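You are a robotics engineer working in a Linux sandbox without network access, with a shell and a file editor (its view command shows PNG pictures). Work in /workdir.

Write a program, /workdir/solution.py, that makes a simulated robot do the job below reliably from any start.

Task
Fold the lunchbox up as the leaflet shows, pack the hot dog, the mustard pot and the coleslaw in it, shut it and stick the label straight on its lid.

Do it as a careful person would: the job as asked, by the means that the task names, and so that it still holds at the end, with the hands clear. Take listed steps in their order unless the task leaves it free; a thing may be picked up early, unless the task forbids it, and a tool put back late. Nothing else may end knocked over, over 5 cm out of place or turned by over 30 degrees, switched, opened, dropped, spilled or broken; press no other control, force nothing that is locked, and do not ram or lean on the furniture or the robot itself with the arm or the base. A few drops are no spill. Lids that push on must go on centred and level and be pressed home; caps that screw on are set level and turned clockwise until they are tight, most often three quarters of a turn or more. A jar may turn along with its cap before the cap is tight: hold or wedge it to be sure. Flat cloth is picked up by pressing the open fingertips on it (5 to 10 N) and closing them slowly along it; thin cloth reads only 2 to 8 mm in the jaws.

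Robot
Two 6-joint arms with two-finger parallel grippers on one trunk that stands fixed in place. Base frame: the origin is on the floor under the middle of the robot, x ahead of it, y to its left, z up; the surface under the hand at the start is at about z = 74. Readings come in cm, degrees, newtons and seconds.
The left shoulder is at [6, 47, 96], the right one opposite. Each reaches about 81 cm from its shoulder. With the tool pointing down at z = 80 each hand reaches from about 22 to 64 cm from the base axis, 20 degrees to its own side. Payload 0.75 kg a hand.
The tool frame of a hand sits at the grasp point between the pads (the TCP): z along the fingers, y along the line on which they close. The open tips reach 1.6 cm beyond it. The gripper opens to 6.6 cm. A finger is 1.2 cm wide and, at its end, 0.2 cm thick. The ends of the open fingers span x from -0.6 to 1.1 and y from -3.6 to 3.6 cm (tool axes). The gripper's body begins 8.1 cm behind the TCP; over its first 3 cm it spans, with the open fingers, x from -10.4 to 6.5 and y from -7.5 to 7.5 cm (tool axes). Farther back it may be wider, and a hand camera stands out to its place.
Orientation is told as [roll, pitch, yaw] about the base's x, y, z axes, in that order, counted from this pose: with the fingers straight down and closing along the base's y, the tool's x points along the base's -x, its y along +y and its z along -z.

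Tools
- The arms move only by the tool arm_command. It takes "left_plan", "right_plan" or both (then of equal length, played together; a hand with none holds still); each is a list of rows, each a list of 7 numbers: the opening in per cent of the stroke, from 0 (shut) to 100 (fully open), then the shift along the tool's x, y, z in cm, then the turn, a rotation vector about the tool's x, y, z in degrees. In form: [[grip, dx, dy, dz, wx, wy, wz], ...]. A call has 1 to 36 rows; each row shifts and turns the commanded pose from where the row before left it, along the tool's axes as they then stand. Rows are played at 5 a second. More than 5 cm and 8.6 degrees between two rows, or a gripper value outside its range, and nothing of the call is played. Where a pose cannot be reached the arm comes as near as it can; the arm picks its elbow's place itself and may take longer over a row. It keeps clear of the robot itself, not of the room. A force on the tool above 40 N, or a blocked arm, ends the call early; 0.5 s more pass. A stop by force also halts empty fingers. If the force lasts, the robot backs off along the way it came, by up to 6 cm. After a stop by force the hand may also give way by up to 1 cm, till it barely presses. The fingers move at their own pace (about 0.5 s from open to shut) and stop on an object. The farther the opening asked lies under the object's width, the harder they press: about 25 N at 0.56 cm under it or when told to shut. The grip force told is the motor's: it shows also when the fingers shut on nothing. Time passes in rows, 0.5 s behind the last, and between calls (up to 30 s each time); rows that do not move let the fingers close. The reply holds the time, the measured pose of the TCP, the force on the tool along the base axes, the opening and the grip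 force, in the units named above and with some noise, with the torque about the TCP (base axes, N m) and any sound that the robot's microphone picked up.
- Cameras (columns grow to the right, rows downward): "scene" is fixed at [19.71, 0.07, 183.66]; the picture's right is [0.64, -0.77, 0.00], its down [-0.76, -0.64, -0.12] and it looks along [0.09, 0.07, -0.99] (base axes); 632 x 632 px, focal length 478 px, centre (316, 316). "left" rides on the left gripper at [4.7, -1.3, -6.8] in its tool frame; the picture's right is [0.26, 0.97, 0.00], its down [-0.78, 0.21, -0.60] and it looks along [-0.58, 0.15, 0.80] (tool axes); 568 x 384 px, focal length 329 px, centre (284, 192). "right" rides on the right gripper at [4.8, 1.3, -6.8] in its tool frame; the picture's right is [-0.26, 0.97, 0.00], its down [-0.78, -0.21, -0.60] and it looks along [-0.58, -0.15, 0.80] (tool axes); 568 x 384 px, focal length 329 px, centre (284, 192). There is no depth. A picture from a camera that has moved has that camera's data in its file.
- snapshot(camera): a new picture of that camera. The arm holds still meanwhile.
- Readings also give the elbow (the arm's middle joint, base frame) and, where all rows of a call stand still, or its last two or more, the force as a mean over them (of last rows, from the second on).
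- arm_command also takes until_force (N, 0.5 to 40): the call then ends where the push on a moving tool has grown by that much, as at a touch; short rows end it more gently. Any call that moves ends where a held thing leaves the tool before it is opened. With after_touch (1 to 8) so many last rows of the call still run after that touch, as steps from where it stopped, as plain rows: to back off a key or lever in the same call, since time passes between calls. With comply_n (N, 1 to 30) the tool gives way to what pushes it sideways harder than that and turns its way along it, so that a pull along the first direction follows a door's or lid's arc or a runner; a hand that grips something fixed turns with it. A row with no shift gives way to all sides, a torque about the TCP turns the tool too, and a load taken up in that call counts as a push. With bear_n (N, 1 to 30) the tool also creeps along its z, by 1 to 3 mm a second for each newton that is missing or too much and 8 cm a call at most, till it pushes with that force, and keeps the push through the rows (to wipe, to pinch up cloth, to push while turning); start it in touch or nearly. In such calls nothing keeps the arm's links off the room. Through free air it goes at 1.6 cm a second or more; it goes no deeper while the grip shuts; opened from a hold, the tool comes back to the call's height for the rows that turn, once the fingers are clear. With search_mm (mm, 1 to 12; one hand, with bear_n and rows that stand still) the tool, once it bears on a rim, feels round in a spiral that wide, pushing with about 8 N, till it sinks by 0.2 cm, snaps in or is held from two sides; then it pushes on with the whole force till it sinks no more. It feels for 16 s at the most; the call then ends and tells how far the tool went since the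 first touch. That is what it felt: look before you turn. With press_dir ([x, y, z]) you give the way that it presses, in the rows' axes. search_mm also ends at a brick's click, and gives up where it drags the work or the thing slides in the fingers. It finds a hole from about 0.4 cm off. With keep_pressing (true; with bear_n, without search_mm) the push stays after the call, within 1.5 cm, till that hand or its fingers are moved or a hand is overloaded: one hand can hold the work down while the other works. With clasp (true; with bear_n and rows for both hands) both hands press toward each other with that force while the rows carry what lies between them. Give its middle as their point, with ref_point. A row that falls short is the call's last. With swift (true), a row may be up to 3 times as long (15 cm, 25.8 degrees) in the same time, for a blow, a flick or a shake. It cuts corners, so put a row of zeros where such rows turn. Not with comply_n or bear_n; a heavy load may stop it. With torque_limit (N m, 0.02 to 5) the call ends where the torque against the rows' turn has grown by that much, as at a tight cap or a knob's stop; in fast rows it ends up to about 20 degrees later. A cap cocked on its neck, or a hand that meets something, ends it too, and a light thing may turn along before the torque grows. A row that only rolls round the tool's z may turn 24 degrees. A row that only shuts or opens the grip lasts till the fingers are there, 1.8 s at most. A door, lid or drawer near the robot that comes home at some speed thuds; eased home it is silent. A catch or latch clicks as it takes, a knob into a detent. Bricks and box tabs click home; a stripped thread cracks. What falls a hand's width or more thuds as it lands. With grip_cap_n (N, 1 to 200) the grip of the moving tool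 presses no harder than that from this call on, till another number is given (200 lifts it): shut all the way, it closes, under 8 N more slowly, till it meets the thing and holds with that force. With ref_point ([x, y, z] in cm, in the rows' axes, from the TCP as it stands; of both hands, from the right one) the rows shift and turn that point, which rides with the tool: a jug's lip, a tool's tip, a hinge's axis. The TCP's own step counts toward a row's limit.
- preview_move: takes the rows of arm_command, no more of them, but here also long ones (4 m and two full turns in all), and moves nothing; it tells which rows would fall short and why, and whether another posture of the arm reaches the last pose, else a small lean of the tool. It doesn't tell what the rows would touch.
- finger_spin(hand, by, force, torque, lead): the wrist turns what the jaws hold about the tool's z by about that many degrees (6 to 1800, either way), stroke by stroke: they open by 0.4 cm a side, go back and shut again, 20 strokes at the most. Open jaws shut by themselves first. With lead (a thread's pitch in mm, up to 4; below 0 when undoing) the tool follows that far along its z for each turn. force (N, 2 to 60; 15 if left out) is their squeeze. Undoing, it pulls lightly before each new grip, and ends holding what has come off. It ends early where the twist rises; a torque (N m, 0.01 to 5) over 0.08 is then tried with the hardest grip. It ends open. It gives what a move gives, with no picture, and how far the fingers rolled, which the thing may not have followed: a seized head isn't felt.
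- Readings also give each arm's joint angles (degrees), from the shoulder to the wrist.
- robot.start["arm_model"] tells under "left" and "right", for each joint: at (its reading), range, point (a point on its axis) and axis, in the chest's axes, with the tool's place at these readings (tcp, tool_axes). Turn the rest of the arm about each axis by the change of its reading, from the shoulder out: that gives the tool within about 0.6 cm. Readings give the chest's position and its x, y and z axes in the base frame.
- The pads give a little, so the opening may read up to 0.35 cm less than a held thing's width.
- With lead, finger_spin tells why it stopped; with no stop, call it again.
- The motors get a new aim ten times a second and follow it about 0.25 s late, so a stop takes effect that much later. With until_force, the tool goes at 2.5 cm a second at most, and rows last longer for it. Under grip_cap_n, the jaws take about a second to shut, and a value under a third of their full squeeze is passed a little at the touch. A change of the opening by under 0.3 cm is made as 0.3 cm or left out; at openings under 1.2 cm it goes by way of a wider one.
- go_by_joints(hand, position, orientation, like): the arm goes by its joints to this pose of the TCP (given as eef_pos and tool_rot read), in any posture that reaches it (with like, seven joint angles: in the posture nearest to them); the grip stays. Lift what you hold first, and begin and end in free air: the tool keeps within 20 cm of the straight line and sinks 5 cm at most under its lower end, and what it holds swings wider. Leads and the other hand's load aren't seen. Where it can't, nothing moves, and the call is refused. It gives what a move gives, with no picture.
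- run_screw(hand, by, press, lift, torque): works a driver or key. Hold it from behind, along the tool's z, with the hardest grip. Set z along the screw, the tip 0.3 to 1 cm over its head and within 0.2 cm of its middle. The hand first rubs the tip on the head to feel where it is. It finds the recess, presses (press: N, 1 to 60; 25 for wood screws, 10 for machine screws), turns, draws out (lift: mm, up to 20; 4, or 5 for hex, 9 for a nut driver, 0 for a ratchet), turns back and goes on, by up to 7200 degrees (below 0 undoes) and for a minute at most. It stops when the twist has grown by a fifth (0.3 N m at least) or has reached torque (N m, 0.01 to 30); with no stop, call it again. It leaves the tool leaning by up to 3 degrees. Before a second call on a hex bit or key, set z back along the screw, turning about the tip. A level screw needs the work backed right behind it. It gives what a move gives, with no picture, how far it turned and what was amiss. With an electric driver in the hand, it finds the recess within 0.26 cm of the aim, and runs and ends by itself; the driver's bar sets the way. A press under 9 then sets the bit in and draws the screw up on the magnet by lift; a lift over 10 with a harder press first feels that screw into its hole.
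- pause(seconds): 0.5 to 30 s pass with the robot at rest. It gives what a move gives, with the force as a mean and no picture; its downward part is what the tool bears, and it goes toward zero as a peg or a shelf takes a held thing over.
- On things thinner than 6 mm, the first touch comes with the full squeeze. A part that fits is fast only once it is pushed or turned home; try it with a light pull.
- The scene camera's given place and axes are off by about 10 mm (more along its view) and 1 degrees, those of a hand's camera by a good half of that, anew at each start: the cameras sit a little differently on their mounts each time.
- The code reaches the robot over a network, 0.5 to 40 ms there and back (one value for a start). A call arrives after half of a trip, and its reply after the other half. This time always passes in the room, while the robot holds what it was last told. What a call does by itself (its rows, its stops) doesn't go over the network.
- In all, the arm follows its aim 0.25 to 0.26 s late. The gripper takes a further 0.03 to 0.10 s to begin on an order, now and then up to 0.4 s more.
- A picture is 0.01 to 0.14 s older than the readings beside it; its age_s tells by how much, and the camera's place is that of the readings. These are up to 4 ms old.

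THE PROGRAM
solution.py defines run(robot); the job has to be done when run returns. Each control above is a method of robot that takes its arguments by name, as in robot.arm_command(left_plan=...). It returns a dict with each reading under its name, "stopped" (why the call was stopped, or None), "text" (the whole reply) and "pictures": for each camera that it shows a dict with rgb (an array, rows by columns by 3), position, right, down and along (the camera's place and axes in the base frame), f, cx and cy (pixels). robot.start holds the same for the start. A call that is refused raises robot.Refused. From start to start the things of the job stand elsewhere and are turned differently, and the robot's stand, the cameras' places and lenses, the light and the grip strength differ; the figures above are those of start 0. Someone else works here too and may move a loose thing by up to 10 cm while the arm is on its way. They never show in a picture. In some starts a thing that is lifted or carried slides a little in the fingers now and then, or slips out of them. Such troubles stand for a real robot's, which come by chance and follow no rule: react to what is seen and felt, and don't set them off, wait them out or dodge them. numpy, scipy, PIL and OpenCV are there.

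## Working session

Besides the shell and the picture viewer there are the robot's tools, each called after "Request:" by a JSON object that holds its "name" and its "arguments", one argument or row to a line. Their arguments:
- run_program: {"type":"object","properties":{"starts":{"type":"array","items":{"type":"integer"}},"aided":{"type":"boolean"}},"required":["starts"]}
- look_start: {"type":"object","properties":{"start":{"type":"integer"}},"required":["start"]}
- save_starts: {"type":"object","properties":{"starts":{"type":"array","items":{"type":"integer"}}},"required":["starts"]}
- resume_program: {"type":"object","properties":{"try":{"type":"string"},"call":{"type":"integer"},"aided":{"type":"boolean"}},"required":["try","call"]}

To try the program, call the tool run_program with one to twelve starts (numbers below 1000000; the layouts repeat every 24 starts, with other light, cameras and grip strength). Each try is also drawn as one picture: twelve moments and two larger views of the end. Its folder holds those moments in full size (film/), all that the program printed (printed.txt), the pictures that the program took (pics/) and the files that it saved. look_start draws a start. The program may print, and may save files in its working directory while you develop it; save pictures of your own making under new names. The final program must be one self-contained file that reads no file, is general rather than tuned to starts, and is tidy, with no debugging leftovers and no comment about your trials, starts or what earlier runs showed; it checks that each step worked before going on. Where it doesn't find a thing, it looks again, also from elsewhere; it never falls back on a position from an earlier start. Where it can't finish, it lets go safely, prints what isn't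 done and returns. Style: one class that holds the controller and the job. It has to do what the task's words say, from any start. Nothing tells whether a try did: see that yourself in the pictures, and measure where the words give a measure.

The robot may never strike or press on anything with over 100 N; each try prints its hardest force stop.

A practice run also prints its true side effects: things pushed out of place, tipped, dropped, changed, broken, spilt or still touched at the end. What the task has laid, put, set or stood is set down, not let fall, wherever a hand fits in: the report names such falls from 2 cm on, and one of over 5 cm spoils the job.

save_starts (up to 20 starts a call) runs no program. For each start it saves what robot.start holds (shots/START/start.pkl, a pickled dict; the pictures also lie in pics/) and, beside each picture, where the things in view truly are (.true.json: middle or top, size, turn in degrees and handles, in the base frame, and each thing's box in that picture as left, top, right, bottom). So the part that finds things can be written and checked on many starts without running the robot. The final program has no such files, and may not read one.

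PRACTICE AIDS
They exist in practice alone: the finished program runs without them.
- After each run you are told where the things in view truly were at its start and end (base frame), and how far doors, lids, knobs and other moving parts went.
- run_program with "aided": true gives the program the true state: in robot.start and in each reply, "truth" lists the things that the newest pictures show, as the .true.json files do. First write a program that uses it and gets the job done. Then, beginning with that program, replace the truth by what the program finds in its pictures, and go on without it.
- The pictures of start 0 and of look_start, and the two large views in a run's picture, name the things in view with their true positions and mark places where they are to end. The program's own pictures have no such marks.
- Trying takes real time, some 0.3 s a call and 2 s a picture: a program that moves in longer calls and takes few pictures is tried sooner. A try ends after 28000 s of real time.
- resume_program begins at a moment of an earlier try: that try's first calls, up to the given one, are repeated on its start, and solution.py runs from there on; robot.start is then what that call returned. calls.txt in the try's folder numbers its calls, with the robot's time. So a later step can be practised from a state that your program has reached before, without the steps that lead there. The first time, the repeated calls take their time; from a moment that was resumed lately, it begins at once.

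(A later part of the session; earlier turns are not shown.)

```bash
cd /workdir; ls; ls src dev; wc -l src/*.py; cat src/p0.py
```

```text
dev
pics
runs
shots
solution.py
src
start0
v
dev:
L.sh
__pycache__
base0.py
build.sh
cal.pkl
cal.py
calcache.pkl
core.py
data5.pkl
dry.py
dry.sh
dry2.py
ed.py
ev.py
flat.py
geo.py
h.py
job.py
kin.py
lab.py
mk.sh
old
rv.py
sum.sh
sweep.py
t1.py
t2.py
tv.py
util.py
vis.py

src:
__pycache__
final.py
p0.py
p1.py
p2.py
p3.py
p4.py
p5.py
  1786 src/final.py
   351 src/p0.py
   250 src/p1.py
   310 src/p2.py
   110 src/p3.py
   480 src/p4.py
   285 src/p5.py
  3572 total
"""Fold the lunchbox, pack it, shut it and label it.

Units are cm, degrees and newtons. The box frame lies on the table under the middle of the box's floor,
with x toward the lid's hinge and y to the left. A place is (x, y, yaw) in the base frame.
"""
import heapq
import itertools
import re
from collections import Counter, namedtuple
from functools import partial
from types import SimpleNamespace

import cv2
import numpy as np
from scipy.ndimage import minimum_filter1d
from scipy.optimize import least_squares
from scipy.spatial import ConvexHull, cKDTree
from scipy.spatial.transform import Rotation

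# p is the middle between the ends of the fingers; push is a force that the hand is to exert there.
Pose = namedtuple('Pose', 'p R gap push')
Block = namedtuple('Block', 'centre R size radius')
Panel = namedtuple('Panel', 'parent pivot axis outline')

HANDS = ('left', 'right')
SIDE = {'left': 1, 'right': -1}
OTHER = {'left': 'right', 'right': 'left'}
TABLE = 74.0
UP = np.array([0.0, 0.0, 1.0])
ZERO = np.zeros(3)

SHOULDER = {hand: np.array([6.0, 47.0 * SIDE[hand], 96.0]) for hand in HANDS}
UPPER_ARM, FOREARM, HAND_LENGTH, CRANK = 30.59, 30.0, 19.97, 11.24
JOINT_RANGE = np.array([[-172, 172], [-101, 67], [25, 175], [-172, 172], [-102, 123], [-172, 172]])
JOINT_SIGN = {'left': np.array([-1, 1, 1, -1, 1, -1]), 'right': np.ones(6)}
JOINT_GIVE = np.array([.3, .25, .18, .5, .6, 1.0])  # degrees per N m
STROKE = 6.6
TIP = np.array([0.4, 0.0, 1.6])
CAMERA = {hand: np.array([4.75, -1.27 * SIDE[hand], -6.81]) for hand in HANDS}
GAZE = {hand: np.array([-.448, .11 * SIDE[hand], .887]) for hand in HANDS}  # between the fingertips

FOOD = {'hot dog': (16.6, 5.4, 3.6), 'coleslaw': (5.6, 5.6, 3.4), 'mustard pot': (4.4, 4.4, 2.7)}
# x and y at which each is set down in the box, and the hand's azimuth and tilt there
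PACKING = {'hot dog': (-.2, 0, 90, -15), 'coleslaw': (-2.25, 3.6, 0, 14), 'mustard pot': (-2, -4, 0, 14)}
WALL, LID, LABEL_HEIGHT, LABEL_Y = 6.45, 12.5, 7.5, -2.0

# Places to which the box is brought so that both arms reach what they have to.
BLANK_PLACE = np.array([30.2, 6.6, 0])
PACKING_PLACE = np.array([38.0, 12, 0])
LID_PLACE = np.array([38.0, 6, 0])

FURNITURE = {
    'table': Block(np.array([40, 0, TABLE - 10]), np.eye(3), np.array([200, 300, 20]), 0),
    'stand': Block(np.array([-1, 0, 82.3]), np.eye(3), np.array([38.6, 132, 2.4]), 0),
    'leaflet': Block(np.array([71.5, 5, 86]), Rotation.from_euler('y', .35).as_matrix(), np.array([6, 46, 32]), 0),
}


def sin(angle):
    return np.sin(np.radians(angle))


def cos(angle):
    return np.cos(np.radians(angle))


def rot_x(angle):
    c, s = cos(angle), sin(angle)
    return np.array([[1, 0, 0], [0, c, -s], [0, s, c]])


def rot_y(angle):
    c, s = cos(angle), sin(angle)
    return np.array([[c, 0, s], [0, 1, 0], [-s, 0, c]])


def rot_z(angle):
    c, s = cos(angle), sin(angle)
    return np.array([[c, -s, 0], [s, c, 0], [0, 0, 1]])


def rot_vector(vector):
    return Rotation.from_rotvec(vector, degrees=True).as_matrix()


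def turn_between(first, second):
    return Rotation.from_matrix(first.T @ second).as_rotvec(degrees=True)


def norm(vector):
    return np.linalg.norm(vector, axis=-1)


def aim(azimuth, tilt, roll=0):
    """Tool axes for fingers that point toward the azimuth, tilted from straight down."""
    return rot_z(azimuth) @ rot_y(180 - tilt) @ rot_z(roll)


def to_world(place, points):
    return np.asarray(points) @ rot_z(place[2]).T + [place[0], place[1], TABLE]


def to_local(place, points):
    return (np.asarray(points) - [place[0], place[1], TABLE]) @ rot_z(place[2])


def pose_at(point, R, gap=0.0, finger=0, push=ZERO):
    """The pose that has one fingertip (finger = 1 or -1), or the middle of both (0), at the point."""
    return Pose(np.asarray(point) - finger * R[:, 1] * (gap / 2 + .1), R, gap, push)


def shifted(pose, shift=ZERO, gap=None, push=ZERO):
    return Pose(pose.p + shift, pose.R, pose.gap if gap is None else gap, push)


def raised(pose, height, gap=None):
    return shifted(pose, height * UP, gap)


def pressed(pose, force):
    return shifted(pose, push=-force * UP)


def blend(a, b, share):
    return Pose(a.p + (b.p - a.p) * share, a.R @ rot_vector(turn_between(a.R, b.R) * share),
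                a.gap + (b.gap - a.gap) * share, a.push + (b.push - a.push) * share)


def arm_chain(hand, joints):
    """The TCP, the tool axes, and a point on and the direction of each joint's axis."""
    waist = rot_z(joints[0])
    elbow = SHOULDER[hand] + waist @ rot_y(joints[1] + CRANK)[:, 2] * UPPER_ARM
    forearm = waist @ rot_y(joints[1] + joints[2]) @ rot_z(joints[3])
    wrist = elbow + forearm[:, 2] * FOREARM
    R = forearm @ rot_y(joints[4]) @ rot_z(joints[5])
    points = np.array([SHOULDER[hand], SHOULDER[hand], elbow, wrist, wrist, wrist])
    axes = np.array([UP, waist[:, 1], waist[:, 1], forearm[:, 2], forearm[:, 1], R[:, 2]])
    return wrist + R[:, 2] * HAND_LENGTH, R, points, axes


def forward(hand, joints):
    return arm_chain(hand, joints)[:2]


def inverse(hand, tcp, R):
    wrist = tcp - R[:, 2] * HAND_LENGTH - SHOULDER[hand]
    reach = norm(wrist)
    if not 5 < reach < UPPER_ARM + FOREARM:
        raise ValueError(f'the {hand} arm cannot reach that far')
    waist = np.degrees(np.arctan2(wrist[1], wrist[0]))
    shoulder = np.degrees(np.arctan2(norm(wrist[:2]), wrist[2]) - np.arccos(
        (UPPER_ARM ** 2 + reach ** 2 - FOREARM ** 2) / (2 * UPPER_ARM * reach))) - CRANK
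    elbow = 180 + CRANK - np.degrees(np.arccos(
        (UPPER_ARM ** 2 + FOREARM ** 2 - reach ** 2) / (2 * UPPER_ARM * FOREARM)))
    rest = (rot_z(waist) @ rot_y(shoulder + elbow)).T @ R
    return np.r_[waist, shoulder, elbow, np.degrees([np.arctan2(rest[1, 2], rest[0, 2]),
                                                     np.arccos(np.clip(rest[2, 2], -1, 1)),
                                                     np.arctan2(rest[2, 1], -rest[2, 0])])]


def arm_statics(hand, joints):
    """The TCP's lever about each joint, and the torque of the arm's weight on it (N m)."""
    tcp, R, points, axes = arm_chain(hand, joints)
    shoulder, elbow, wrist = points[1:4]
    torque = np.zeros(6)
    for last, mass, centre in ((2, .8, .3 * shoulder + .7 * elbow), (3, .75, .4 * elbow + .6 * wrist),
                               (6, .9, wrist + 7 * R[:, 2] - 1.2 * R[:, 0])):
        torque[:last] -= mass * .0981 * np.cross(axes, centre - points)[:last, 2]
    return np.cross(axes, tcp - points), torque


def lattice(*axes):
    return np.stack(np.meshgrid(*axes, indexing='ij'), -1).reshape(-1, len(axes)).astype(float)


def wire_frame(corners):
    """Points along the edges of a convex body."""
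    edges = {pair for face in ConvexHull(corners).simplices for pair in itertools.combinations(sorted(face), 2)}
    points = [np.linspace(corners[a], corners[b], 2 + int(norm(corners[a] - corners[b]) / 1.8)) for a, b in edges]
    return np.unique(np.vstack(points).round(2), axis=0)


def hand_shape(hand):
    """Points on the gripper, seen from the fingertips, how they move with the opening, and its parts."""
    finger = np.vstack([lattice((-.1, .9), (0, .2), (1.6,)), lattice((-1.9, 2.4), (.3, 2.7), (-4.3,)),
                        lattice((-2.8, 2.6), (0, 4.1), (-7.6,))])
    parts = [(finger, 1), (finger * [1, -1, 1], -1),
             (lattice((-3.2, 2.6), (-7.5, 7.5), (-8.3, -11.5)), 0),
             (lattice((-3, 3), (-3.5, 3.5), (-11.5, -22)), 0),
             (lattice((-2.1, 2.1), (-2.1, 2.1), (-1.5, 1.3)) @ rot_y(25).T + [-8, 0, -11], 0),
             (lattice((-6.5, -3), (-1.3, 1.3), (-11.5, -13.5)), 0),
             (lattice((4.2, 6.5), (-1.1, 1.1), (-6.5, -9.5)) - [0, 1.4 * SIDE[hand], 0], 0)]
    wires = [(wire_frame(corners) - TIP, side) for corners, side in parts]
    return (np.vstack([wire for wire, _ in wires]),
            np.vstack([np.tile([0, side / 2, 0], (len(wire), 1)) for wire, side in wires]),
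            np.cumsum([len(wire) for wire, _ in wires[:-1]]))


HAND_SHAPE = {hand: hand_shape(hand) for hand in HANDS}


def hand_points(hand, pose):
    points, opening, _ = HAND_SHAPE[hand]
    return (points + opening * pose.gap) @ pose.R.T + pose.p


def block_at(place, size, foot=0.0, radius=0.0):
    return Block(to_world(place, [0, 0, foot + size[2] / 2]), rot_z(place[2]), np.array(size), radius)


def block_distance(block, points):
    """The least signed distance of the points from a block with rounded upright edges."""
    over = abs((points - block.centre) @ block.R) - block.size / 2
    if block.radius:
        flat = over[:, :2] + block.radius
        over = np.c_[norm(np.maximum(flat, 0)) + np.minimum(flat.max(1), 0) - block.radius, over[:, 2]]
    return (norm(np.maximum(over, 0)) + np.minimum(over.max(1), 0)).min()


def block_rim(block):
    rim = lattice(np.linspace(-1, 1, 9), np.linspace(-1, 1, 5), (0,))
    rim = rim[abs(rim).max(1) == 1]
    if block.radius:
        rim /= norm(rim)[:, None]
    return rim * block.size / 2 @ block.R.T + block.centre


def food_block(name, place):
    return block_at(place, FOOD[name], radius=0 if name == 'hot dog' else FOOD[name][0] / 2)


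def blank_panels():
    """The panels of the flat blank, parents first. Each folds up about its axis through its pivot."""
    def across(*half):
        return [*half, *((x, -y) for x, y in half[::-1])]

    panels = {
        'floor': Panel(None, (0, 0), (0, 0), across((6.4, 10.32), (-6.4, 10.32))),
        'front': Panel('floor', (-6.4, 0), (0, 1), across((-6.4, 10), (-12.7, 10))),
        'back': Panel('floor', (6.4, 0), (0, -1), across((12.7, 10), (6.4, 10))),
        'lid': Panel('back', (12.7, 0), (0, -1), across((25.2, 9.2), (12.7, 9.2))),
        'flap': Panel('lid', (25.2, 0), (0, -1), across((30.9, 6.5), (30.25, 8.05), (28.7, 8.7), (25.2, 8.7))),
    }
    for hand, side in SIDE.items():
        for name, parent, outline in (
                ('front ear', 'front', [(-6.7, 10), (-6.9, 15.9), (-11, 15.9), (-12.3, 13.4), (-12.5, 10)]),
                ('back ear', 'back', [(12.5, 10), (12.3, 13.4), (11, 15.9), (6.9, 15.9), (6.7, 10)]),
                ('outer', 'floor', [(6.5, 10.32), (6.5, 16.62), (-6.5, 16.62), (-6.5, 10.32)]),
                ('top', f'{hand} outer', [(6.2, 16.62), (6.2, 17.32), (-6.2, 17.32), (-6.2, 16.62)]),
                ('inner', f'{hand} top', [(6.15, 17.32), (5.85, 23.4), (-5.85, 23.4), (-6.15, 17.32)]),
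                ('wing', 'lid', [(24.5, 9.2), (22.7, 14.55), (18.6, 14.55), (16.27, 13.35), (13.96, 11.34),
                                 (13, 9.2)])):
            outline = [(x, side * y) for x, y in outline][::side]
            panels[f'{hand} {name}'] = Panel(parent, (0, outline[0][1]), (side, 0), outline)
    return panels


PANELS = blank_panels()


def panel_marks(name):
    """Sample points on a panel's face and edges, and the half planes that bound it."""
    def on_hinge(panel, *ends):
        return panel.parent and all(abs((end - panel.pivot) @ panel.axis[::-1]) < .01 for end in ends)

    corners = np.array(PANELS[name].outline, float)
    sides = np.roll(corners, -1, 0) - corners
    normals = sides[:, ::-1] * [1, -1] / norm(sides)[:, None]
    bounds = (normals * corners).sum(1)
    low, size = corners.min(0), np.ptp(corners, axis=0)
    counts = np.ceil(size / 1.6)
    face = low + (lattice(*map(np.arange, counts)) + .5) * size / counts
    face = face[(face @ normals.T < bounds).all(1)]
    rim = []
    for start, side in zip(corners, sides):
        if not any(on_hinge(child, start, start + side) for child in PANELS.values() if child.parent == name):
            count = int(np.ceil(norm(side)))
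            crease = bool(on_hinge(PANELS[name], start, start + side))
            rim += [[*(start + side * (k + .5) / count), 0, *(side / count), 0, crease] for k in range(count)]
    rim = np.reshape(rim, (-1, 7))
    return SimpleNamespace(face=np.c_[face, np.zeros(len(face))], area=np.prod(size / counts),
                           rim=rim[:, :3], along=rim[:, 3:6], crease=rim[:, 6] > 0,
                           normals=normals, bounds=bounds, middle=np.r_[low + size / 2, 0], size=np.r_[size, .3])


MARKS = {name: panel_marks(name) for name in PANELS}


def panel_frames(angles):
    """Each panel's rotation and shift from the flat blank into the box frame."""
    frames = {}
    for name, panel in PANELS.items():
        angle = angles.get(name, 0.0)
        if panel.parent:
            R, shift = frames[panel.parent]
            pivot = np.r_[panel.pivot, 0]
            fold = rot_x(panel.axis[0] * angle) if panel.axis[0] else rot_y(panel.axis[1] * angle)
        else:
            R, shift, pivot, fold = np.eye(3), .15 * UP, np.array([-6.4, 0, 0]), rot_y(-angle)
        frames[name] = R @ fold, shift + R @ (pivot - fold @ pivot)
    return frames


def blank_outline():
    """Points and outward normals along those edges of the flat blank that border on the table."""
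    lines = [[(30.9, 0), (30.9, 6.5), (30.6, 7.63), (29.82, 8.42), (28.7, 8.7), (25.3, 8.7)],
             [(24.5, 9.3), (22.7, 14.55), (18.6, 14.55), (17.4, 14.0), (16.27, 13.35), (15.07, 12.39),
              (13.96, 11.34), (13.4, 10.35)],
             [(12.5, 10.4), (12.3, 13.4), (11.0, 15.9), (6.9, 15.9)],
             [(6.15, 17.3), (5.85, 23.4), (4.6, 23.4)], [(2.2, 23.4), (-2.2, 23.4)],
             [(-4.6, 23.4), (-5.85, 23.4), (-6.15, 17.3)],
             [(-6.9, 15.9), (-11, 15.9), (-12.3, 13.4), (-12.5, 10.2)], [(-12.7, 9.9), (-12.7, 1.3)]]
    rows = []
    for line in map(np.array, lines):
        for start, side in zip(line, np.diff(line, axis=0)):
            count = max(1, int(norm(side) / .5))
            normal = side[::-1] * [1, -1] / norm(side)
            rows += [[*(start + side * (k + .5) / count), 0, *normal, 0] for k in range(count)]
    rows = np.vstack([rows, np.array(rows) * [1, -1, 1, 1, -1, 1]])
    return rows[:, :3], rows[:, 3:]


OUTLINE, OUTWARD = blank_outline()


def ramp(values, low, high):
    return np.clip((values - low) / (high - low), 0, 1)


def contrast(figure, ground):
    return figure / figure.sum() - ground / ground.sum()


def blur(image, sigma):
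    return cv2.GaussianBlur(image, (0, 0), sigma)


def grow(image, pixels):
    return cv2.dilate(image, np.ones((2 * round(pixels) + 1,) * 2, np.uint8))


def project(camera, points):
    local = (points - camera.position) @ camera.R
    return local[..., :2] / np.maximum(local[..., 2:], .01) * camera.focal + camera.centre


def sample(image, pixels):
    pixels = np.clip(pixels, -9, 9999).astype(np.float32)
    return cv2.remap(image, pixels[..., 0], pixels[..., 1], cv2.INTER_LINEAR)
```

```bash
cd /workdir; cat src/p1.py; cat src/p2.py
```

```text
class LunchboxPacker:
    """The controller of the two arms, the eyes, and the job."""

    def __init__(self, robot):
        self.robot = robot
        self.reading = robot.start
        self.offset = {hand: np.zeros(6) for hand in HANDS}
        self.mount = {hand: np.zeros(7) for hand in HANDS}
        self.scene_camera = None
        self.command = {hand: self.joints(hand) for hand in HANDS}
        self.wanted = {hand: self.joints(hand) for hand in HANDS}
        self.lead = {hand: np.zeros(6) for hand in HANDS}
        self.bias = {hand: np.zeros(6) for hand in HANDS}
        self.goal = {hand: self.measured(hand) for hand in HANDS}
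        self.clicks = 0
        self.box = None
        self.angles = dict.fromkeys(PANELS, 0.0)
        self.unsure = {}
        self.hold = None
        self.carried = None
        self.food = {}
        self.label = None
        self.done = set()
        self.tries = Counter()

    # ---- Arm control

    def call(self, name, **arguments):
        try:
            reply = getattr(self.robot, name)(**arguments)
        except self.robot.Refused as refusal:
            raise RuntimeError(f'{name} was refused: {refusal}') from refusal
        if 'left_eef_pos' in reply:
            self.reading = reply
        self.clicks += sum(line.count('click') for line in reply['text'].splitlines() if 'heard' in line)
        return reply

    def joints(self, hand):
        """The joint readings, sharpened by the finer reading of the TCP."""
        joints = np.delete(self.reading[f'{hand}_joint angles'], 2) * JOINT_SIGN[hand]
        miss = self.reading[f'{hand}_eef_pos'] - forward(hand, joints)[0]
        joints[:3] += np.degrees(np.linalg.lstsq(arm_statics(hand, joints)[0][:3].T, miss, rcond=.05)[0])
        return joints

    def pose_of(self, hand, joints, gap):
        tcp, R = forward(hand, joints + self.offset[hand])
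        return pose_at(tcp + R @ TIP, R, gap)

    def measured(self, hand):
        return self.pose_of(hand, self.joints(hand), self.reading[f'{hand}_finger_gap'])

    def solve(self, hand, pose):
        """The joint readings at which the hand has the pose, leaning it off a stretched wrist."""
        joints = inverse(hand, pose.p - pose.R @ TIP, pose.R)
        if joints[4] < 10 + self.offset[hand][4]:
            joints[4] = 10 + self.offset[hand][4]
            R = forward(hand, joints)[1]
            joints = inverse(hand, pose.p - R @ TIP, R)
        joints -= self.offset[hand]
        if (joints < JOINT_RANGE[:, 0]).any() or (joints > JOINT_RANGE[:, 1]).any():
            raise ValueError(f'the {hand} arm would be at the end of a joint')
        return joints

    def drive(self, hand, pose):
        """The joint command that makes up for friction and sag and gives the pose's push."""
        joints = self.solve(hand, pose)
        levers, weight = arm_statics(hand, joints)
        friction = np.array([.17, .55 + .08 * abs(weight[1]), .45 + .035 * abs(weight[2]), .2, .3, .2])
        sag = weight * [0, .14, .12, .15, .3, 0] + [0, .22, 0, 0, -.1, 0]
        self.lead[hand] = np.clip(self.lead[hand] + 12 * (joints - self.wanted[hand]), -1, 1)
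        self.wanted[hand] = joints
        return joints + self.lead[hand] * friction - sag + self.bias[hand] + JOINT_GIVE * (levers @ pose.push) / 100

    def anchor(self, hand, pose):
        """Command the pose outright, so that the relative rows that follow have a known origin."""
        joints = self.drive(hand, pose)
        tcp, R = forward(hand, joints)
        self.call('go_by_joints', hand=hand, position=tcp.tolist(),
                  orientation=Rotation.from_matrix(R * [-1, 1, -1]).as_euler('xyz', degrees=True).tolist(),
                  like=np.insert(joints * JOINT_SIGN[hand], 2, 0).tolist())
        self.command[hand] = joints
        self.goal[hand] = pose._replace(gap=self.goal[hand].gap)

    def row(self, hand, pose):
        joints = self.drive(hand, pose)
        origin, axes = forward(hand, self.command[hand])
        tcp, R = forward(hand, joints)
        while norm(tcp - origin) > 4.9 or norm(turn_between(axes, R)) > 8.5:
            joints = .1 * self.command[hand] + .9 * joints
            tcp, R = forward(hand, joints)
        self.command[hand], self.goal[hand] = joints, pose
        return np.r_[np.clip(pose.gap / STROKE * 100, 0, 100), (tcp - origin) @ axes, turn_between(axes, R)].tolist()

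    def play(self, tracks, **options):
        """Play a list of poses for each hand, one pose a row."""
        length = max(map(len, tracks.values()))
        tracks = {hand: track + track[-1:] * (length - len(track)) for hand, track in tracks.items()}
        first = restarts = 0
        while first < length:
            plans = {f'{hand}_plan': [self.row(hand, pose) for pose in track[first:first + 36]]
                     for hand, track in tracks.items()}
            reply = self.call('arm_command', **plans, **options)
            trouble = reply['stopped'] or ('out of reach' if 'out of reach' in reply['text'] else '')
            stop_row = re.search(r'row (\d+)', trouble)
            if not trouble:
                first += 36
            elif 'left the tool' in trouble and restarts < 3:
                # Card that gives way between the fingers is reported like a lost grip.
                restarts += 1
                first = min(length, first + (int(stop_row.group(1)) if stop_row else 36)) - 1
                for hand in HANDS:
                    self.anchor(hand, tracks[hand][first] if hand in tracks else self.goal[hand])
            else:
                for hand in HANDS:
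                    self.command[hand] = self.wanted[hand] = self.joints(hand)
                    self.goal[hand] = self.measured(hand)._replace(gap=self.goal[hand].gap)
                raise RuntimeError(trouble)

    def move(self, ways, speed=12.0, dwell=0, **options):
        """Move the hands together in straight lines through their lists of poses."""
        tracks = {hand: [] for hand in ways}
        start = {hand: self.goal[hand] for hand in ways}
        for leg in range(max(map(len, ways.values()))):
            end = {hand: way[min(leg, len(way) - 1)] for hand, way in ways.items()}
            rows = int(np.ceil(max(max(norm(end[hand].p - start[hand].p) / (.2 * speed),
                                       norm(turn_between(start[hand].R, end[hand].R)) / 4.8,
                                       norm(end[hand].push - start[hand].push) / 5, .1) for hand in ways)))
            for hand in ways:
                tracks[hand] += [blend(start[hand], end[hand], (k + 1) / rows) for k in range(rows)]
            start = end
        for hand, track in tracks.items():
            for pose in track:
                self.solve(hand, pose)
        self.play({hand: track + track[-1:] * dwell for hand, track in tracks.items()}, **options)

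    def go(self, hand, *way, **options):
        self.move({hand: way}, **options)

    def grip(self, hand, gap, **options):
        self.go(hand, self.goal[hand]._replace(gap=gap), dwell=3, **options)
        return self.measured(hand).gap

    def trim(self, hand):
        """Aim beyond the goal by as much as a load keeps the soft joints short of it."""
        self.bias[hand] = np.clip(self.bias[hand] + .8 * (self.wanted[hand] - self.joints(hand)), -2.5, 2.5)

    # ---- Getting about

    def surroundings(self, *without):
        """Everything that stands around the box, as blocks."""
        blocks = {**FURNITURE, **{name: food_block(name, place) for name, place in self.food.items()}}
        if self.label is not None:
            middle = to_world(self.label, [2.66, 0, 0])
            blocks['feeder'] = block_at((*middle[:2], self.label[2]), (11.8, 12, LABEL_HEIGHT))
            blocks['label'] = block_at(self.label, (11.4, 7.6, .1), LABEL_HEIGHT)
        return [block for name, block in blocks.items() if name not in without]

    def card_blocks(self, place=None):
        place = self.box if place is None else place
        return [Block(to_world(place, R @ MARKS[name].middle + shift), rot_z(place[2]) @ R, MARKS[name].size, 0)
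                for name, (R, shift) in panel_frames(self.angles).items()]

    def room(self, hand, pose, blocks):
        """How far (up to 4 cm) the hand would be from the blocks; far below zero if out of reach."""
        try:
            self.solve(hand, pose)
        except ValueError:
            return -99.0
        return self.clearance(hand_points(hand, pose), blocks)

    def strain(self, hand, pose):
        """Grows from 0 to 1 as the wrist is rolled to the end of its range."""
        return (abs(self.solve(hand, pose)[[3, 5]]).max() / JOINT_RANGE[5, 1]) ** 4

    @staticmethod
    def clearance(points, blocks):
        low, high = points.min(0), points.max(0)
        return min([4.0] + [block_distance(block, points) for block in blocks if (
            abs(2 * block.centre - low - high) < abs(block.R) @ block.size + high - low + 8).all()])

    def sweep(self, hand, start, end):
        """The rows of a move that is straight in the joints."""
        first, last = self.solve(hand, start), self.solve(hand, end)
        rough = [forward(hand, joints) for joints in np.linspace(first, last, 7)]
        rows = 1 + int(6 * max(max(norm(b[0] - a[0]) / 3.2, norm(turn_between(a[1], b[1])) / 6)
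                               for a, b in zip(rough, rough[1:])))
        return [self.pose_of(hand, first + (last - first) * share, start.gap + (end.gap - start.gap) * share)
                for share in np.linspace(0, 1, rows + 1)[1:-1]] + [end]

    def route(self, hand, end, other):
        """Rows to the pose that keep clear of all that is known and of the other hand's pose."""
        start = shifted(self.goal[hand])
        blocks = self.surroundings() + self.card_blocks()
        neighbour = cKDTree(hand_points(OTHER[hand], other))

        def clear(pose):
            points = hand_points(hand, pose)
            return min(self.clearance(points, blocks), neighbour.query(points, distance_upper_bound=6)[0].min() - 1.5)

        def cost(track):
            shortfall = max(min(2, *(room - .2 + .15 * norm(pose.p - at.p) for at, room in ends)) - clear(pose)
                            for pose in track)
            return len(track) + 200 * max(0, shortfall)

        ends = [(pose, clear(pose)) for pose in (start, end)]
        outward = np.array([0, SIDE[hand], .4])
        nodes = [start, end, self.parked(hand)]
        for pose in (start, end):
            detours = (4 * UP, 9 * UP, 16 * UP, -6 * pose.R[:, 2], 7 * outward, 15 * outward,
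                       [-5, 0, 7], [-5, 10 * SIDE[hand], 12], (TABLE + 32 - pose.p[2]) * UP)
            nodes += [node for node in map(partial(shifted, pose), detours) if self.room(hand, node, blocks) > 1]
        queue, ticket, reached = [(0, 0, 0, 0, None, [])], itertools.count(1), set()
        while True:
            _, _, spent, node, origin, rows = heapq.heappop(queue)
            if node in reached:
                continue
            ahead = norm(nodes[node].p - end.p) / 3.2
            if origin is not None:
                leg = self.sweep(hand, nodes[origin], nodes[node])
                spent += 2 + cost(leg + [blend(a, b, .5) for a, b in zip([nodes[origin]] + leg, leg)]) / 2
                heapq.heappush(queue, (spent + ahead, next(ticket), spent, node, None, rows + leg))
            elif node == 1:
                return rows
            else:
                reached.add(node)
                for k, pose in enumerate(nodes):
                    least = sum(max(norm(a.p - b.p) / 3.2, norm(turn_between(a.R, b.R)) / 6)
                                for a, b in ((nodes[node], pose), (pose, end)))
                    heapq.heappush(queue, (spent + 1.3 * least + 5 * (k != 1), next(ticket), spent, k, node, rows))

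    def travel(self, ends):
        """Bring the hands to their poses through free air, together where they stay well apart."""
        tracks, poses = {}, dict(self.goal)
        for hand, end in ends.items():
            tracks[hand] = self.route(hand, end, poses[OTHER[hand]])
            poses[hand] = end
        if len(tracks) == 2:
            for k in range(max(map(len, tracks.values()))):
                left, right = (hand_points(hand, tracks[hand][min(k, len(tracks[hand]) - 1)]) for hand in HANDS)
                if cKDTree(left).query(right, distance_upper_bound=5)[0].min() < 4:
                    for hand, track in tracks.items():
                        self.play({hand: track})
                    return
        if tracks:
            self.play(tracks)

    @staticmethod
    def parked(hand):
        return pose_at([30, 44 * SIDE[hand], 98], aim(-25 * SIDE[hand], 10), STROKE)

    # ---- Pictures

    def look(self, name):
        """Take a picture, with its camera placed, the hands masked and the colours balanced on the table."""
        picture = self.call('snapshot', camera=name)['pictures'][name]
        axes = Rotation.from_matrix(np.stack([picture[key] for key in ('right', 'down', 'along')], 1)).as_matrix()
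        view = SimpleNamespace(name=name, rgb=np.asarray(picture['rgb']), camera=SimpleNamespace(
            position=np.array(picture['position'], float), R=axes, focal=picture['f'],
            centre=np.array([picture['cx'], picture['cy']]) - .5))
        if name in HANDS:
            view.joints, view.told = self.joints(name), view.camera
            view.camera = self.hand_camera(view, self.offset[name], self.mount[name])
        elif self.scene_camera:
            view.camera = self.scene_camera
        view.open = np.ones(view.rgb.shape[:2], np.float32)
        for hand in HANDS:
            for part in np.split(hand_points(hand, self.measured(hand)), HAND_SHAPE[hand][2])[:2 if hand == name else None]:
                part = part[(part - view.camera.position) @ view.camera.R[:, 2] > 1]
                if len(part) > 2:
                    cv2.fillConvexPoly(view.open, cv2.convexHull(project(view.camera, part).astype(np.int32)), 0)
        self.develop(view)
        return view

    @staticmethod
    def hand_camera(view, offset, mount):
        """Where a hand's camera truly was, given the errors of the joints and of its mount."""
        told_tcp, told_axes = forward(view.name, view.joints)
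        tcp, axes = forward(view.name, view.joints + offset)
        return SimpleNamespace(position=tcp + axes @ ((view.told.position - told_tcp) @ told_axes + mount[:3]),
                               R=axes @ rot_vector(mount[3:6]) @ told_axes.T @ view.told.R,
                               focal=view.told.focal * (1 + mount[6] / 100), centre=view.told.centre)

    @staticmethod
    def develop(view):
        """Add balanced colours, and a map that is 1 on card, -1 on the table and 0 on anything dark."""
        camera, colours = view.camera, blur(view.rgb.astype(np.float32), .7)
        pixels = np.dstack(np.meshgrid(np.arange(colours.shape[1]), np.arange(colours.shape[0])))
< truncated lines 288-317 >
...    room = self.room(hand, pose, blocks)
            if room < -50:
                return -1e6
            room = min(room, neighbour.query(hand_points(hand, pose))[0].min() - 2)
            miss = norm(np.cross(target - pose.p, pose.R @ GAZE[hand]))
            effort = abs(self.solve(hand, pose) - self.wanted[hand]).max() + .3 * abs(self.solve(hand, pose)[5])
            return 100 * min(room, 3) - 15 * miss - effort

        return max((self.viewpoint(hand, target, aim(azimuth, tilt, spin) @ straighten, height + extra)
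                    for spin in (0, -45, 45, -90, 90, -135, 135) for extra in (0, 7)),
                   key=lambda pose: merit(pose) - 6 * pose.p[2])

    @staticmethod
    def rate(view, layers, probes, places):
        """For each place of a thing, the weighted sum of the picture's layers at the thing's probes."""
        points, layer, weights = probes
        camera, height, width = view.camera, *layers.shape[1:]
        scores = np.zeros(len(places))
        for yaw in np.unique(places[:, 2]):
            chosen = places[:, 2] == yaw
            origins = (np.c_[places[chosen, :2], np.full(chosen.sum(), TABLE)] - camera.position) @ camera.R
            x, y, z = (origins.T[:, :, None].astype(np.float32)
                       + (points @ rot_z(yaw).T @ camera.R).T[:, None].astype(np.float32))
            zoom = np.float32(camera.focal) / np.maximum(z, .01)
            columns = np.rint(x * zoom + np.float32(camera.centre[0])).astype(np.int32)
            rows = np.rint(y * zoom + np.float32(camera.centre[1])).astype(np.int32)
            inside = (columns >= 0) & (columns < width) & (rows >= 0) & (rows < height)
            scores[chosen] = (layers.take(((layer * height + rows) * width + columns) * inside) * inside) @ weights
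        return scores

    def best_place(self, clues, place, reach, step, turn=0, turn_step=1):
        """Search a grid of places. A clue is a view with its layers and probes."""
        shifts, turns = (size * np.arange(-round(span / size), round(span / size) + 1)
                         for span, size in ((reach, step), (turn, turn_step)))
        places = lattice(shifts, shifts, turns) + place
        scores = sum(self.rate(*clue, places) for clue in clues) - 1e-6 * norm(places - place)
        return places[scores.argmax()], scores.max()

    @staticmethod
    def scale(view, point):
        """Pixels per cm at the point."""
        return view.camera.focal / max(norm(point - view.camera.position), 15)

    # ---- Calibration on the flat blank

    def spot_blank(self, view, guess, reach, turn):
        """The place of the flat blank as it appears in one picture, and how much of it shows (cm2)."""
        points = np.vstack([marks.face for marks in MARKS.values()] + [(OUTLINE + 1.2 * OUTWARD)[::3]])
        weights = np.concatenate([np.full(len(marks.face), marks.area) for marks in MARKS.values()])
        weights = np.r_[weights, np.full(len(points) - len(weights), -3.0)]
        layers = blur(view.card * view.bench, .5 * self.scale(view, to_world(guess, ZERO)))[None]
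        place, _ = self.best_place([(view, layers, (points[::2], 0, weights[::2]))], guess, reach, 2, turn, 6)
        return self.best_place([(view, layers, (points, 0, weights))], place, 2, .5, 6, 1.5)

    @staticmethod
    def outline_seen(place, camera):
        """The blank's outline as a camera sees it: the lower edge on the near side, else the upper."""
        points, outward = to_world(place, OUTLINE), OUTWARD @ rot_z(place[2]).T
        points[:, 2] += .3 * (((camera.position - points) * outward).sum(1) < 0)
        return points, outward

    def outline_matches(self, view, camera, place, reach):
        """Find the step from card to table within some pixels of each point of the outline."""
        points, outward = self.outline_seen(place, camera)
        pixels = project(camera, points)
        normals = (project(camera, points + .1 * np.cross(UP, outward)) - pixels)[:, ::-1] * [1, -1]
        side = np.sign((normals * (project(camera, points + .1 * outward) - pixels)).sum(1))
        normals *= (side / (norm(normals) + 1e-9))[:, None]
        steps = np.arange(-reach - 5, reach + 5.1, .5)
        warm, light = (sample(image, pixels[:, None] + normals[:, None] * steps[:, None])
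                       for image in (view.warm, view.light))
        drop = (warm[:, :-8] - warm[:, 8:])[:, 6:-6]
        clean = ((minimum_filter1d(light, 21, axis=1)[:, 10:-10] > .24) & (light[:, :-20] > .38)
                 & (light[:, 20:] > .85 * light[:, :-20]))
        score = (drop + (warm[:, :-4] - warm[:, 4:])[:, 8:-8]) * clean
        index, peak = np.arange(len(points)), np.clip(score.argmax(1), 1, score.shape[1] - 2)
        good = (drop[index, peak] > .045) & clean[index, peak - 1] & clean[index, peak + 1]
        before, top, after = (score[index, peak + k] for k in (-1, 0, 1))
        found = steps[10 + peak] + .5 * np.clip(.5 * (before - after) / np.minimum(before - 2 * top + after, -1e-6),
                                                -1, 1)
        return index[good], (pixels + normals * found[:, None])[good], normals[good]

    def trace_blank(self, view, reach):
        """Match the outline in a view. The view keeps the matches and the camera that fits them."""
        def camera(change):
            turn = rot_vector(change[3:])
            return SimpleNamespace(position=middle + turn @ (view.camera.position - middle) + change[:3],
                                   R=turn @ view.camera.R, focal=view.camera.focal, centre=view.camera.centre)

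        def misfit(change):
            return np.r_[((project(camera(change), points) - pixels) * normals).sum(1), .18 * noise * change]

        view.place, _ = self.spot_blank(view, self.box, reach, 6)
        middle, change = to_world(view.place, ZERO), np.zeros(6)
        scale = self.scale(view, middle)
        for span, noise in ((round(1.8 * scale), .4 * scale), (round(scale), .2 * scale), (5, 1), (3, .5)):
            index, pixels, normals = self.outline_matches(view, camera(change), view.place, span)
            if len(index) < 30:
                return False
            points = self.outline_seen(view.place, view.camera)[0][index]
            fit = least_squares(misfit, change, loss='cauchy', f_scale=noise)
            change = fit.x
        good = abs(fit.fun[:-6]) < 1
        view.matches, view.fitted = (index[good], pixels[good], normals[good]), camera(change)
        return good.sum() >= 50 and good.mean() > .65

    def fit_arms(self, views):
        """Find the errors of joints and camera mounts, and the blank's place, that agree with all views."""
        spread = np.tile([.7, .5, .6, 2.5, 1.5, 2.5, .5, .5, .5, .5, .5, .3, .4], 2)
        outlines = [to_local(self.box, self.outline_seen(self.box, view.camera)[0][view.matches[0]]) for view in views]

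        def misfit(values):
            parts = [values[:26] / spread]
            for view, outline in zip(views, outlines):
                own = values[13 * HANDS.index(view.name):]
                pixels = project(self.hand_camera(view, own[:6], own[6:13]), to_world(self.box + values[26:], outline))
                parts.append(.4 * ((pixels - view.matches[1]) * view.matches[2]).sum(1))
            return np.concatenate(parts)

        fit = least_squares(misfit, np.zeros(29))
        if np.std(fit.fun[26:]) > 1:
            raise RuntimeError('the pictures of the blank do not agree')
        self.box = self.box + fit.x[26:]
        for hand, own in zip(HANDS, fit.x[:26].reshape(2, 13)):
            self.offset[hand], self.mount[hand] = own[:6], own[6:]

    def calibrate(self):
        """Use the flat blank as a target to learn where the hands and the cameras truly are."""
        for hand in HANDS:
            self.anchor(hand, self.parked(hand))
        self.box, shown = self.spot_blank(self.look('scene'), np.array([32.0, 8, 0]), 30, 60)
        if shown < 500:
            for hand in HANDS:
                self.travel({hand: self.lookout(hand, np.array([38, 8, TABLE]), -70 * SIDE[hand], 30, 28)})
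                self.box, shown = max((self.box, shown), self.spot_blank(self.look(hand), np.array([32.0, 8, 0]), 30, 60),
                                      key=lambda found: found[1])
        views = []
        for hand in ('right', 'left'):
            side = SIDE[hand]
            for azimuth, tilt, roll, height in ((60, 5, 0, 24), (50, 30, -85, 17), (100, 15, -25, 13),
                                                (75, -8, 20, 13), (100, 30, 95, 17), (45, 15, 60, 22)):
                self.travel({hand: self.viewpoint(hand, self.spot(9, 3 * side), aim(-side * azimuth, tilt, -side * roll),
                                                  height)})
                view = self.look(hand)
                if self.trace_blank(view, 8):
                    views.append(view)
            self.travel({hand: self.parked(hand)})
            if sum(view.name == hand for view in views) < 4:
                raise RuntimeError(f'the {hand} camera did not find the blank')
        self.fit_arms(views)
        view = self.look('scene')
        if self.trace_blank(view, 8):
            view.fitted.position = to_world(self.box, to_local(view.place, view.fitted.position))
            view.fitted.R = rot_z(self.box[2] - view.place[2]) @ view.fitted.R
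            self.scene_camera = view.fitted
        self.done.add('calibrated')

    # ---- Seeing the box

    @staticmethod
    def edge_maps(view):
        """Edges on and around card in eight directions, and where the picture is not hidden by the robot."""
        known = 1 - grow(cv2.morphologyEx(1 - abs(view.card), cv2.MORPH_OPEN, np.ones((5, 5), np.uint8)), 3)
        near = known * grow(ramp(view.card, 0, 1), 3)
        slopes = [np.gradient(blur(image, .7)) for image in (np.log(view.light + .06), 2.5 * view.warm)]
        across = [np.sqrt(sum((dx * np.float32(cos(22.5 * k)) + dy * np.float32(sin(22.5 * k))) ** 2
                              for dy, dx in slopes)) for k in range(8)]
        strength = [np.maximum(across[(k + 4) % 8] - 1.5 * across[k] - .006, 0) for k in range(8)]
        return [edge / (edge + .03) * near for edge in strength], known

    def box_layers(self, view, width):
        """The edge maps, widened to so many cm and negative where there is no edge, and the card map."""
        if not hasattr(view, 'edges'):
            view.edges, view.known = self.edge_maps(view)
        scale = self.scale(view, self.spot(0, 0, 4))
        pixels = width * scale
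        return np.array([blur(grow(edge, .5 * pixels), .7 * pixels) - .25 * view.known for edge in view.edges]
                        + [blur(np.minimum(view.card, view.bench), max(pixels, .5 * scale))])

    @staticmethod
    def box_model(angles):
        """Points on the folded box with their weighted edge directions, then with their face normals."""
        frames = panel_frames(angles)
        rims, alongs, faces, normals = [], [], [], []
        for name, (R, shift) in frames.items():
            marks = MARKS[name]
            rims.append(marks.rim @ R.T + shift)
            alongs.append(marks.along @ R.T * np.where(marks.crease, .8 * ramp(abs(angles[name]), 5, 45), 1)[:, None])
            faces.append(marks.face @ R.T + shift)
            normals.append(np.tile(R[:, 2] * marks.area, (len(marks.face), 1)))
        return frames, np.vstack(rims + faces), np.vstack(alongs), np.vstack(normals)

    def box_probes(self, view, model):
        """Those points of the model that the camera can see, each with its layer and weight."""
        frames, points, alongs, normals = model
        eye = to_local(self.box, view.camera.position)
        seen = np.ones(len(points), bool)
        for name, (R, shift) in frames.items():
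            local, lens = (points - shift) @ R, (eye - shift) @ R
            behind = np.flatnonzero((local[:, 2] * lens[2] < 0) & (abs(local[:, 2]) > .2))
            hits = local[behind, :2] + (lens - local[behind])[:, :2] * local[behind, 2:] / (local[behind, 2:] - lens[2])
            seen[behind[(hits @ MARKS[name].normals.T < MARKS[name].bounds + .1).all(1)]] = False
        rays = (points - eye) / norm(points - eye)[:, None]
        rim = points[:len(alongs)]
        run = project(view.camera, to_world(self.box, rim + .1 * alongs)) - project(view.camera, to_world(self.box, rim))
        layer = np.r_[np.rint(np.arctan2(run[:, 1], run[:, 0]) * 8 / np.pi).astype(int) % 8, np.full(len(normals), 8)]
        size = norm(eye - 4 * UP) / np.maximum(norm(points - eye), 10)
        weights = np.r_[norm(np.cross(alongs, rays[:len(rim)])) * size[:len(rim)],
                        .25 * abs((normals * rays[len(rim):]).sum(1)) * size[len(rim):] ** 2]
        return points[seen], layer[seen], weights[seen] * (.5 if view.name == 'scene' else 1)

    def fit_box(self, views, hinges, reach=4, turn=20):
        """Fit the box's place, and the angles of the hinges within their ranges, to the views."""
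        def clues(angles):
            model = self.box_model(angles)
            return [(view, stack, self.box_probes(view, model)) for view, stack in zip(views, layers)]

        def merit(angles):
            return (sum(self.rate(*clue, self.box[None])[0] for clue in clues(angles))
                    - .01 * sum(abs(angles[name] - expected[name]) for name in hinges))

        expected = dict(self.angles)
        for width, angle_step, angle_reach in ((1.0, 8, 200), (.45, 4, 200), (.2, 2, 6)):
            layers = [self.box_layers(view, width) for view in views]
            self.box, _ = self.best_place(clues(self.angles), self.box, reach, width, turn, 4 * width)
            for name, (low, high) in hinges.items():
                changes = [change for change in angle_step * np.arange(-25, 26)
                           if abs(change) <= angle_reach and low <= self.angles[name] + change <= high]
                options = [self.angles] + [{**self.angles, name: self.angles[name] + change} for change in changes]
                for child, (low, high) in hinges.items():
                    if PANELS[child].parent == name and PANELS[child].axis == PANELS[name].axis:
                        options += [{**self.angles, name: self.angles[name] + change, child: self.angles[child] - change}
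                                    for change in changes if low <= self.angles[child] - change <= high]
                self.angles = max(options, key=merit)
            reach, turn = 1.5 * width, 6 * width
        final = clues(self.angles)
        self.box, _ = self.best_place(final, self.box, .24, .08, 1.2, .3)
        scores = np.zeros(2)
        for view, stack, (points, layer, weights) in final:
            weights = weights * (layer < 8)
            scores += (self.rate(view, stack, (points, layer, weights), self.box[None])[0],
                       self.rate(view, view.known[None], (points, 0, weights), self.box[None])[0])
        return scores[0] / (scores[1] + 10)
```

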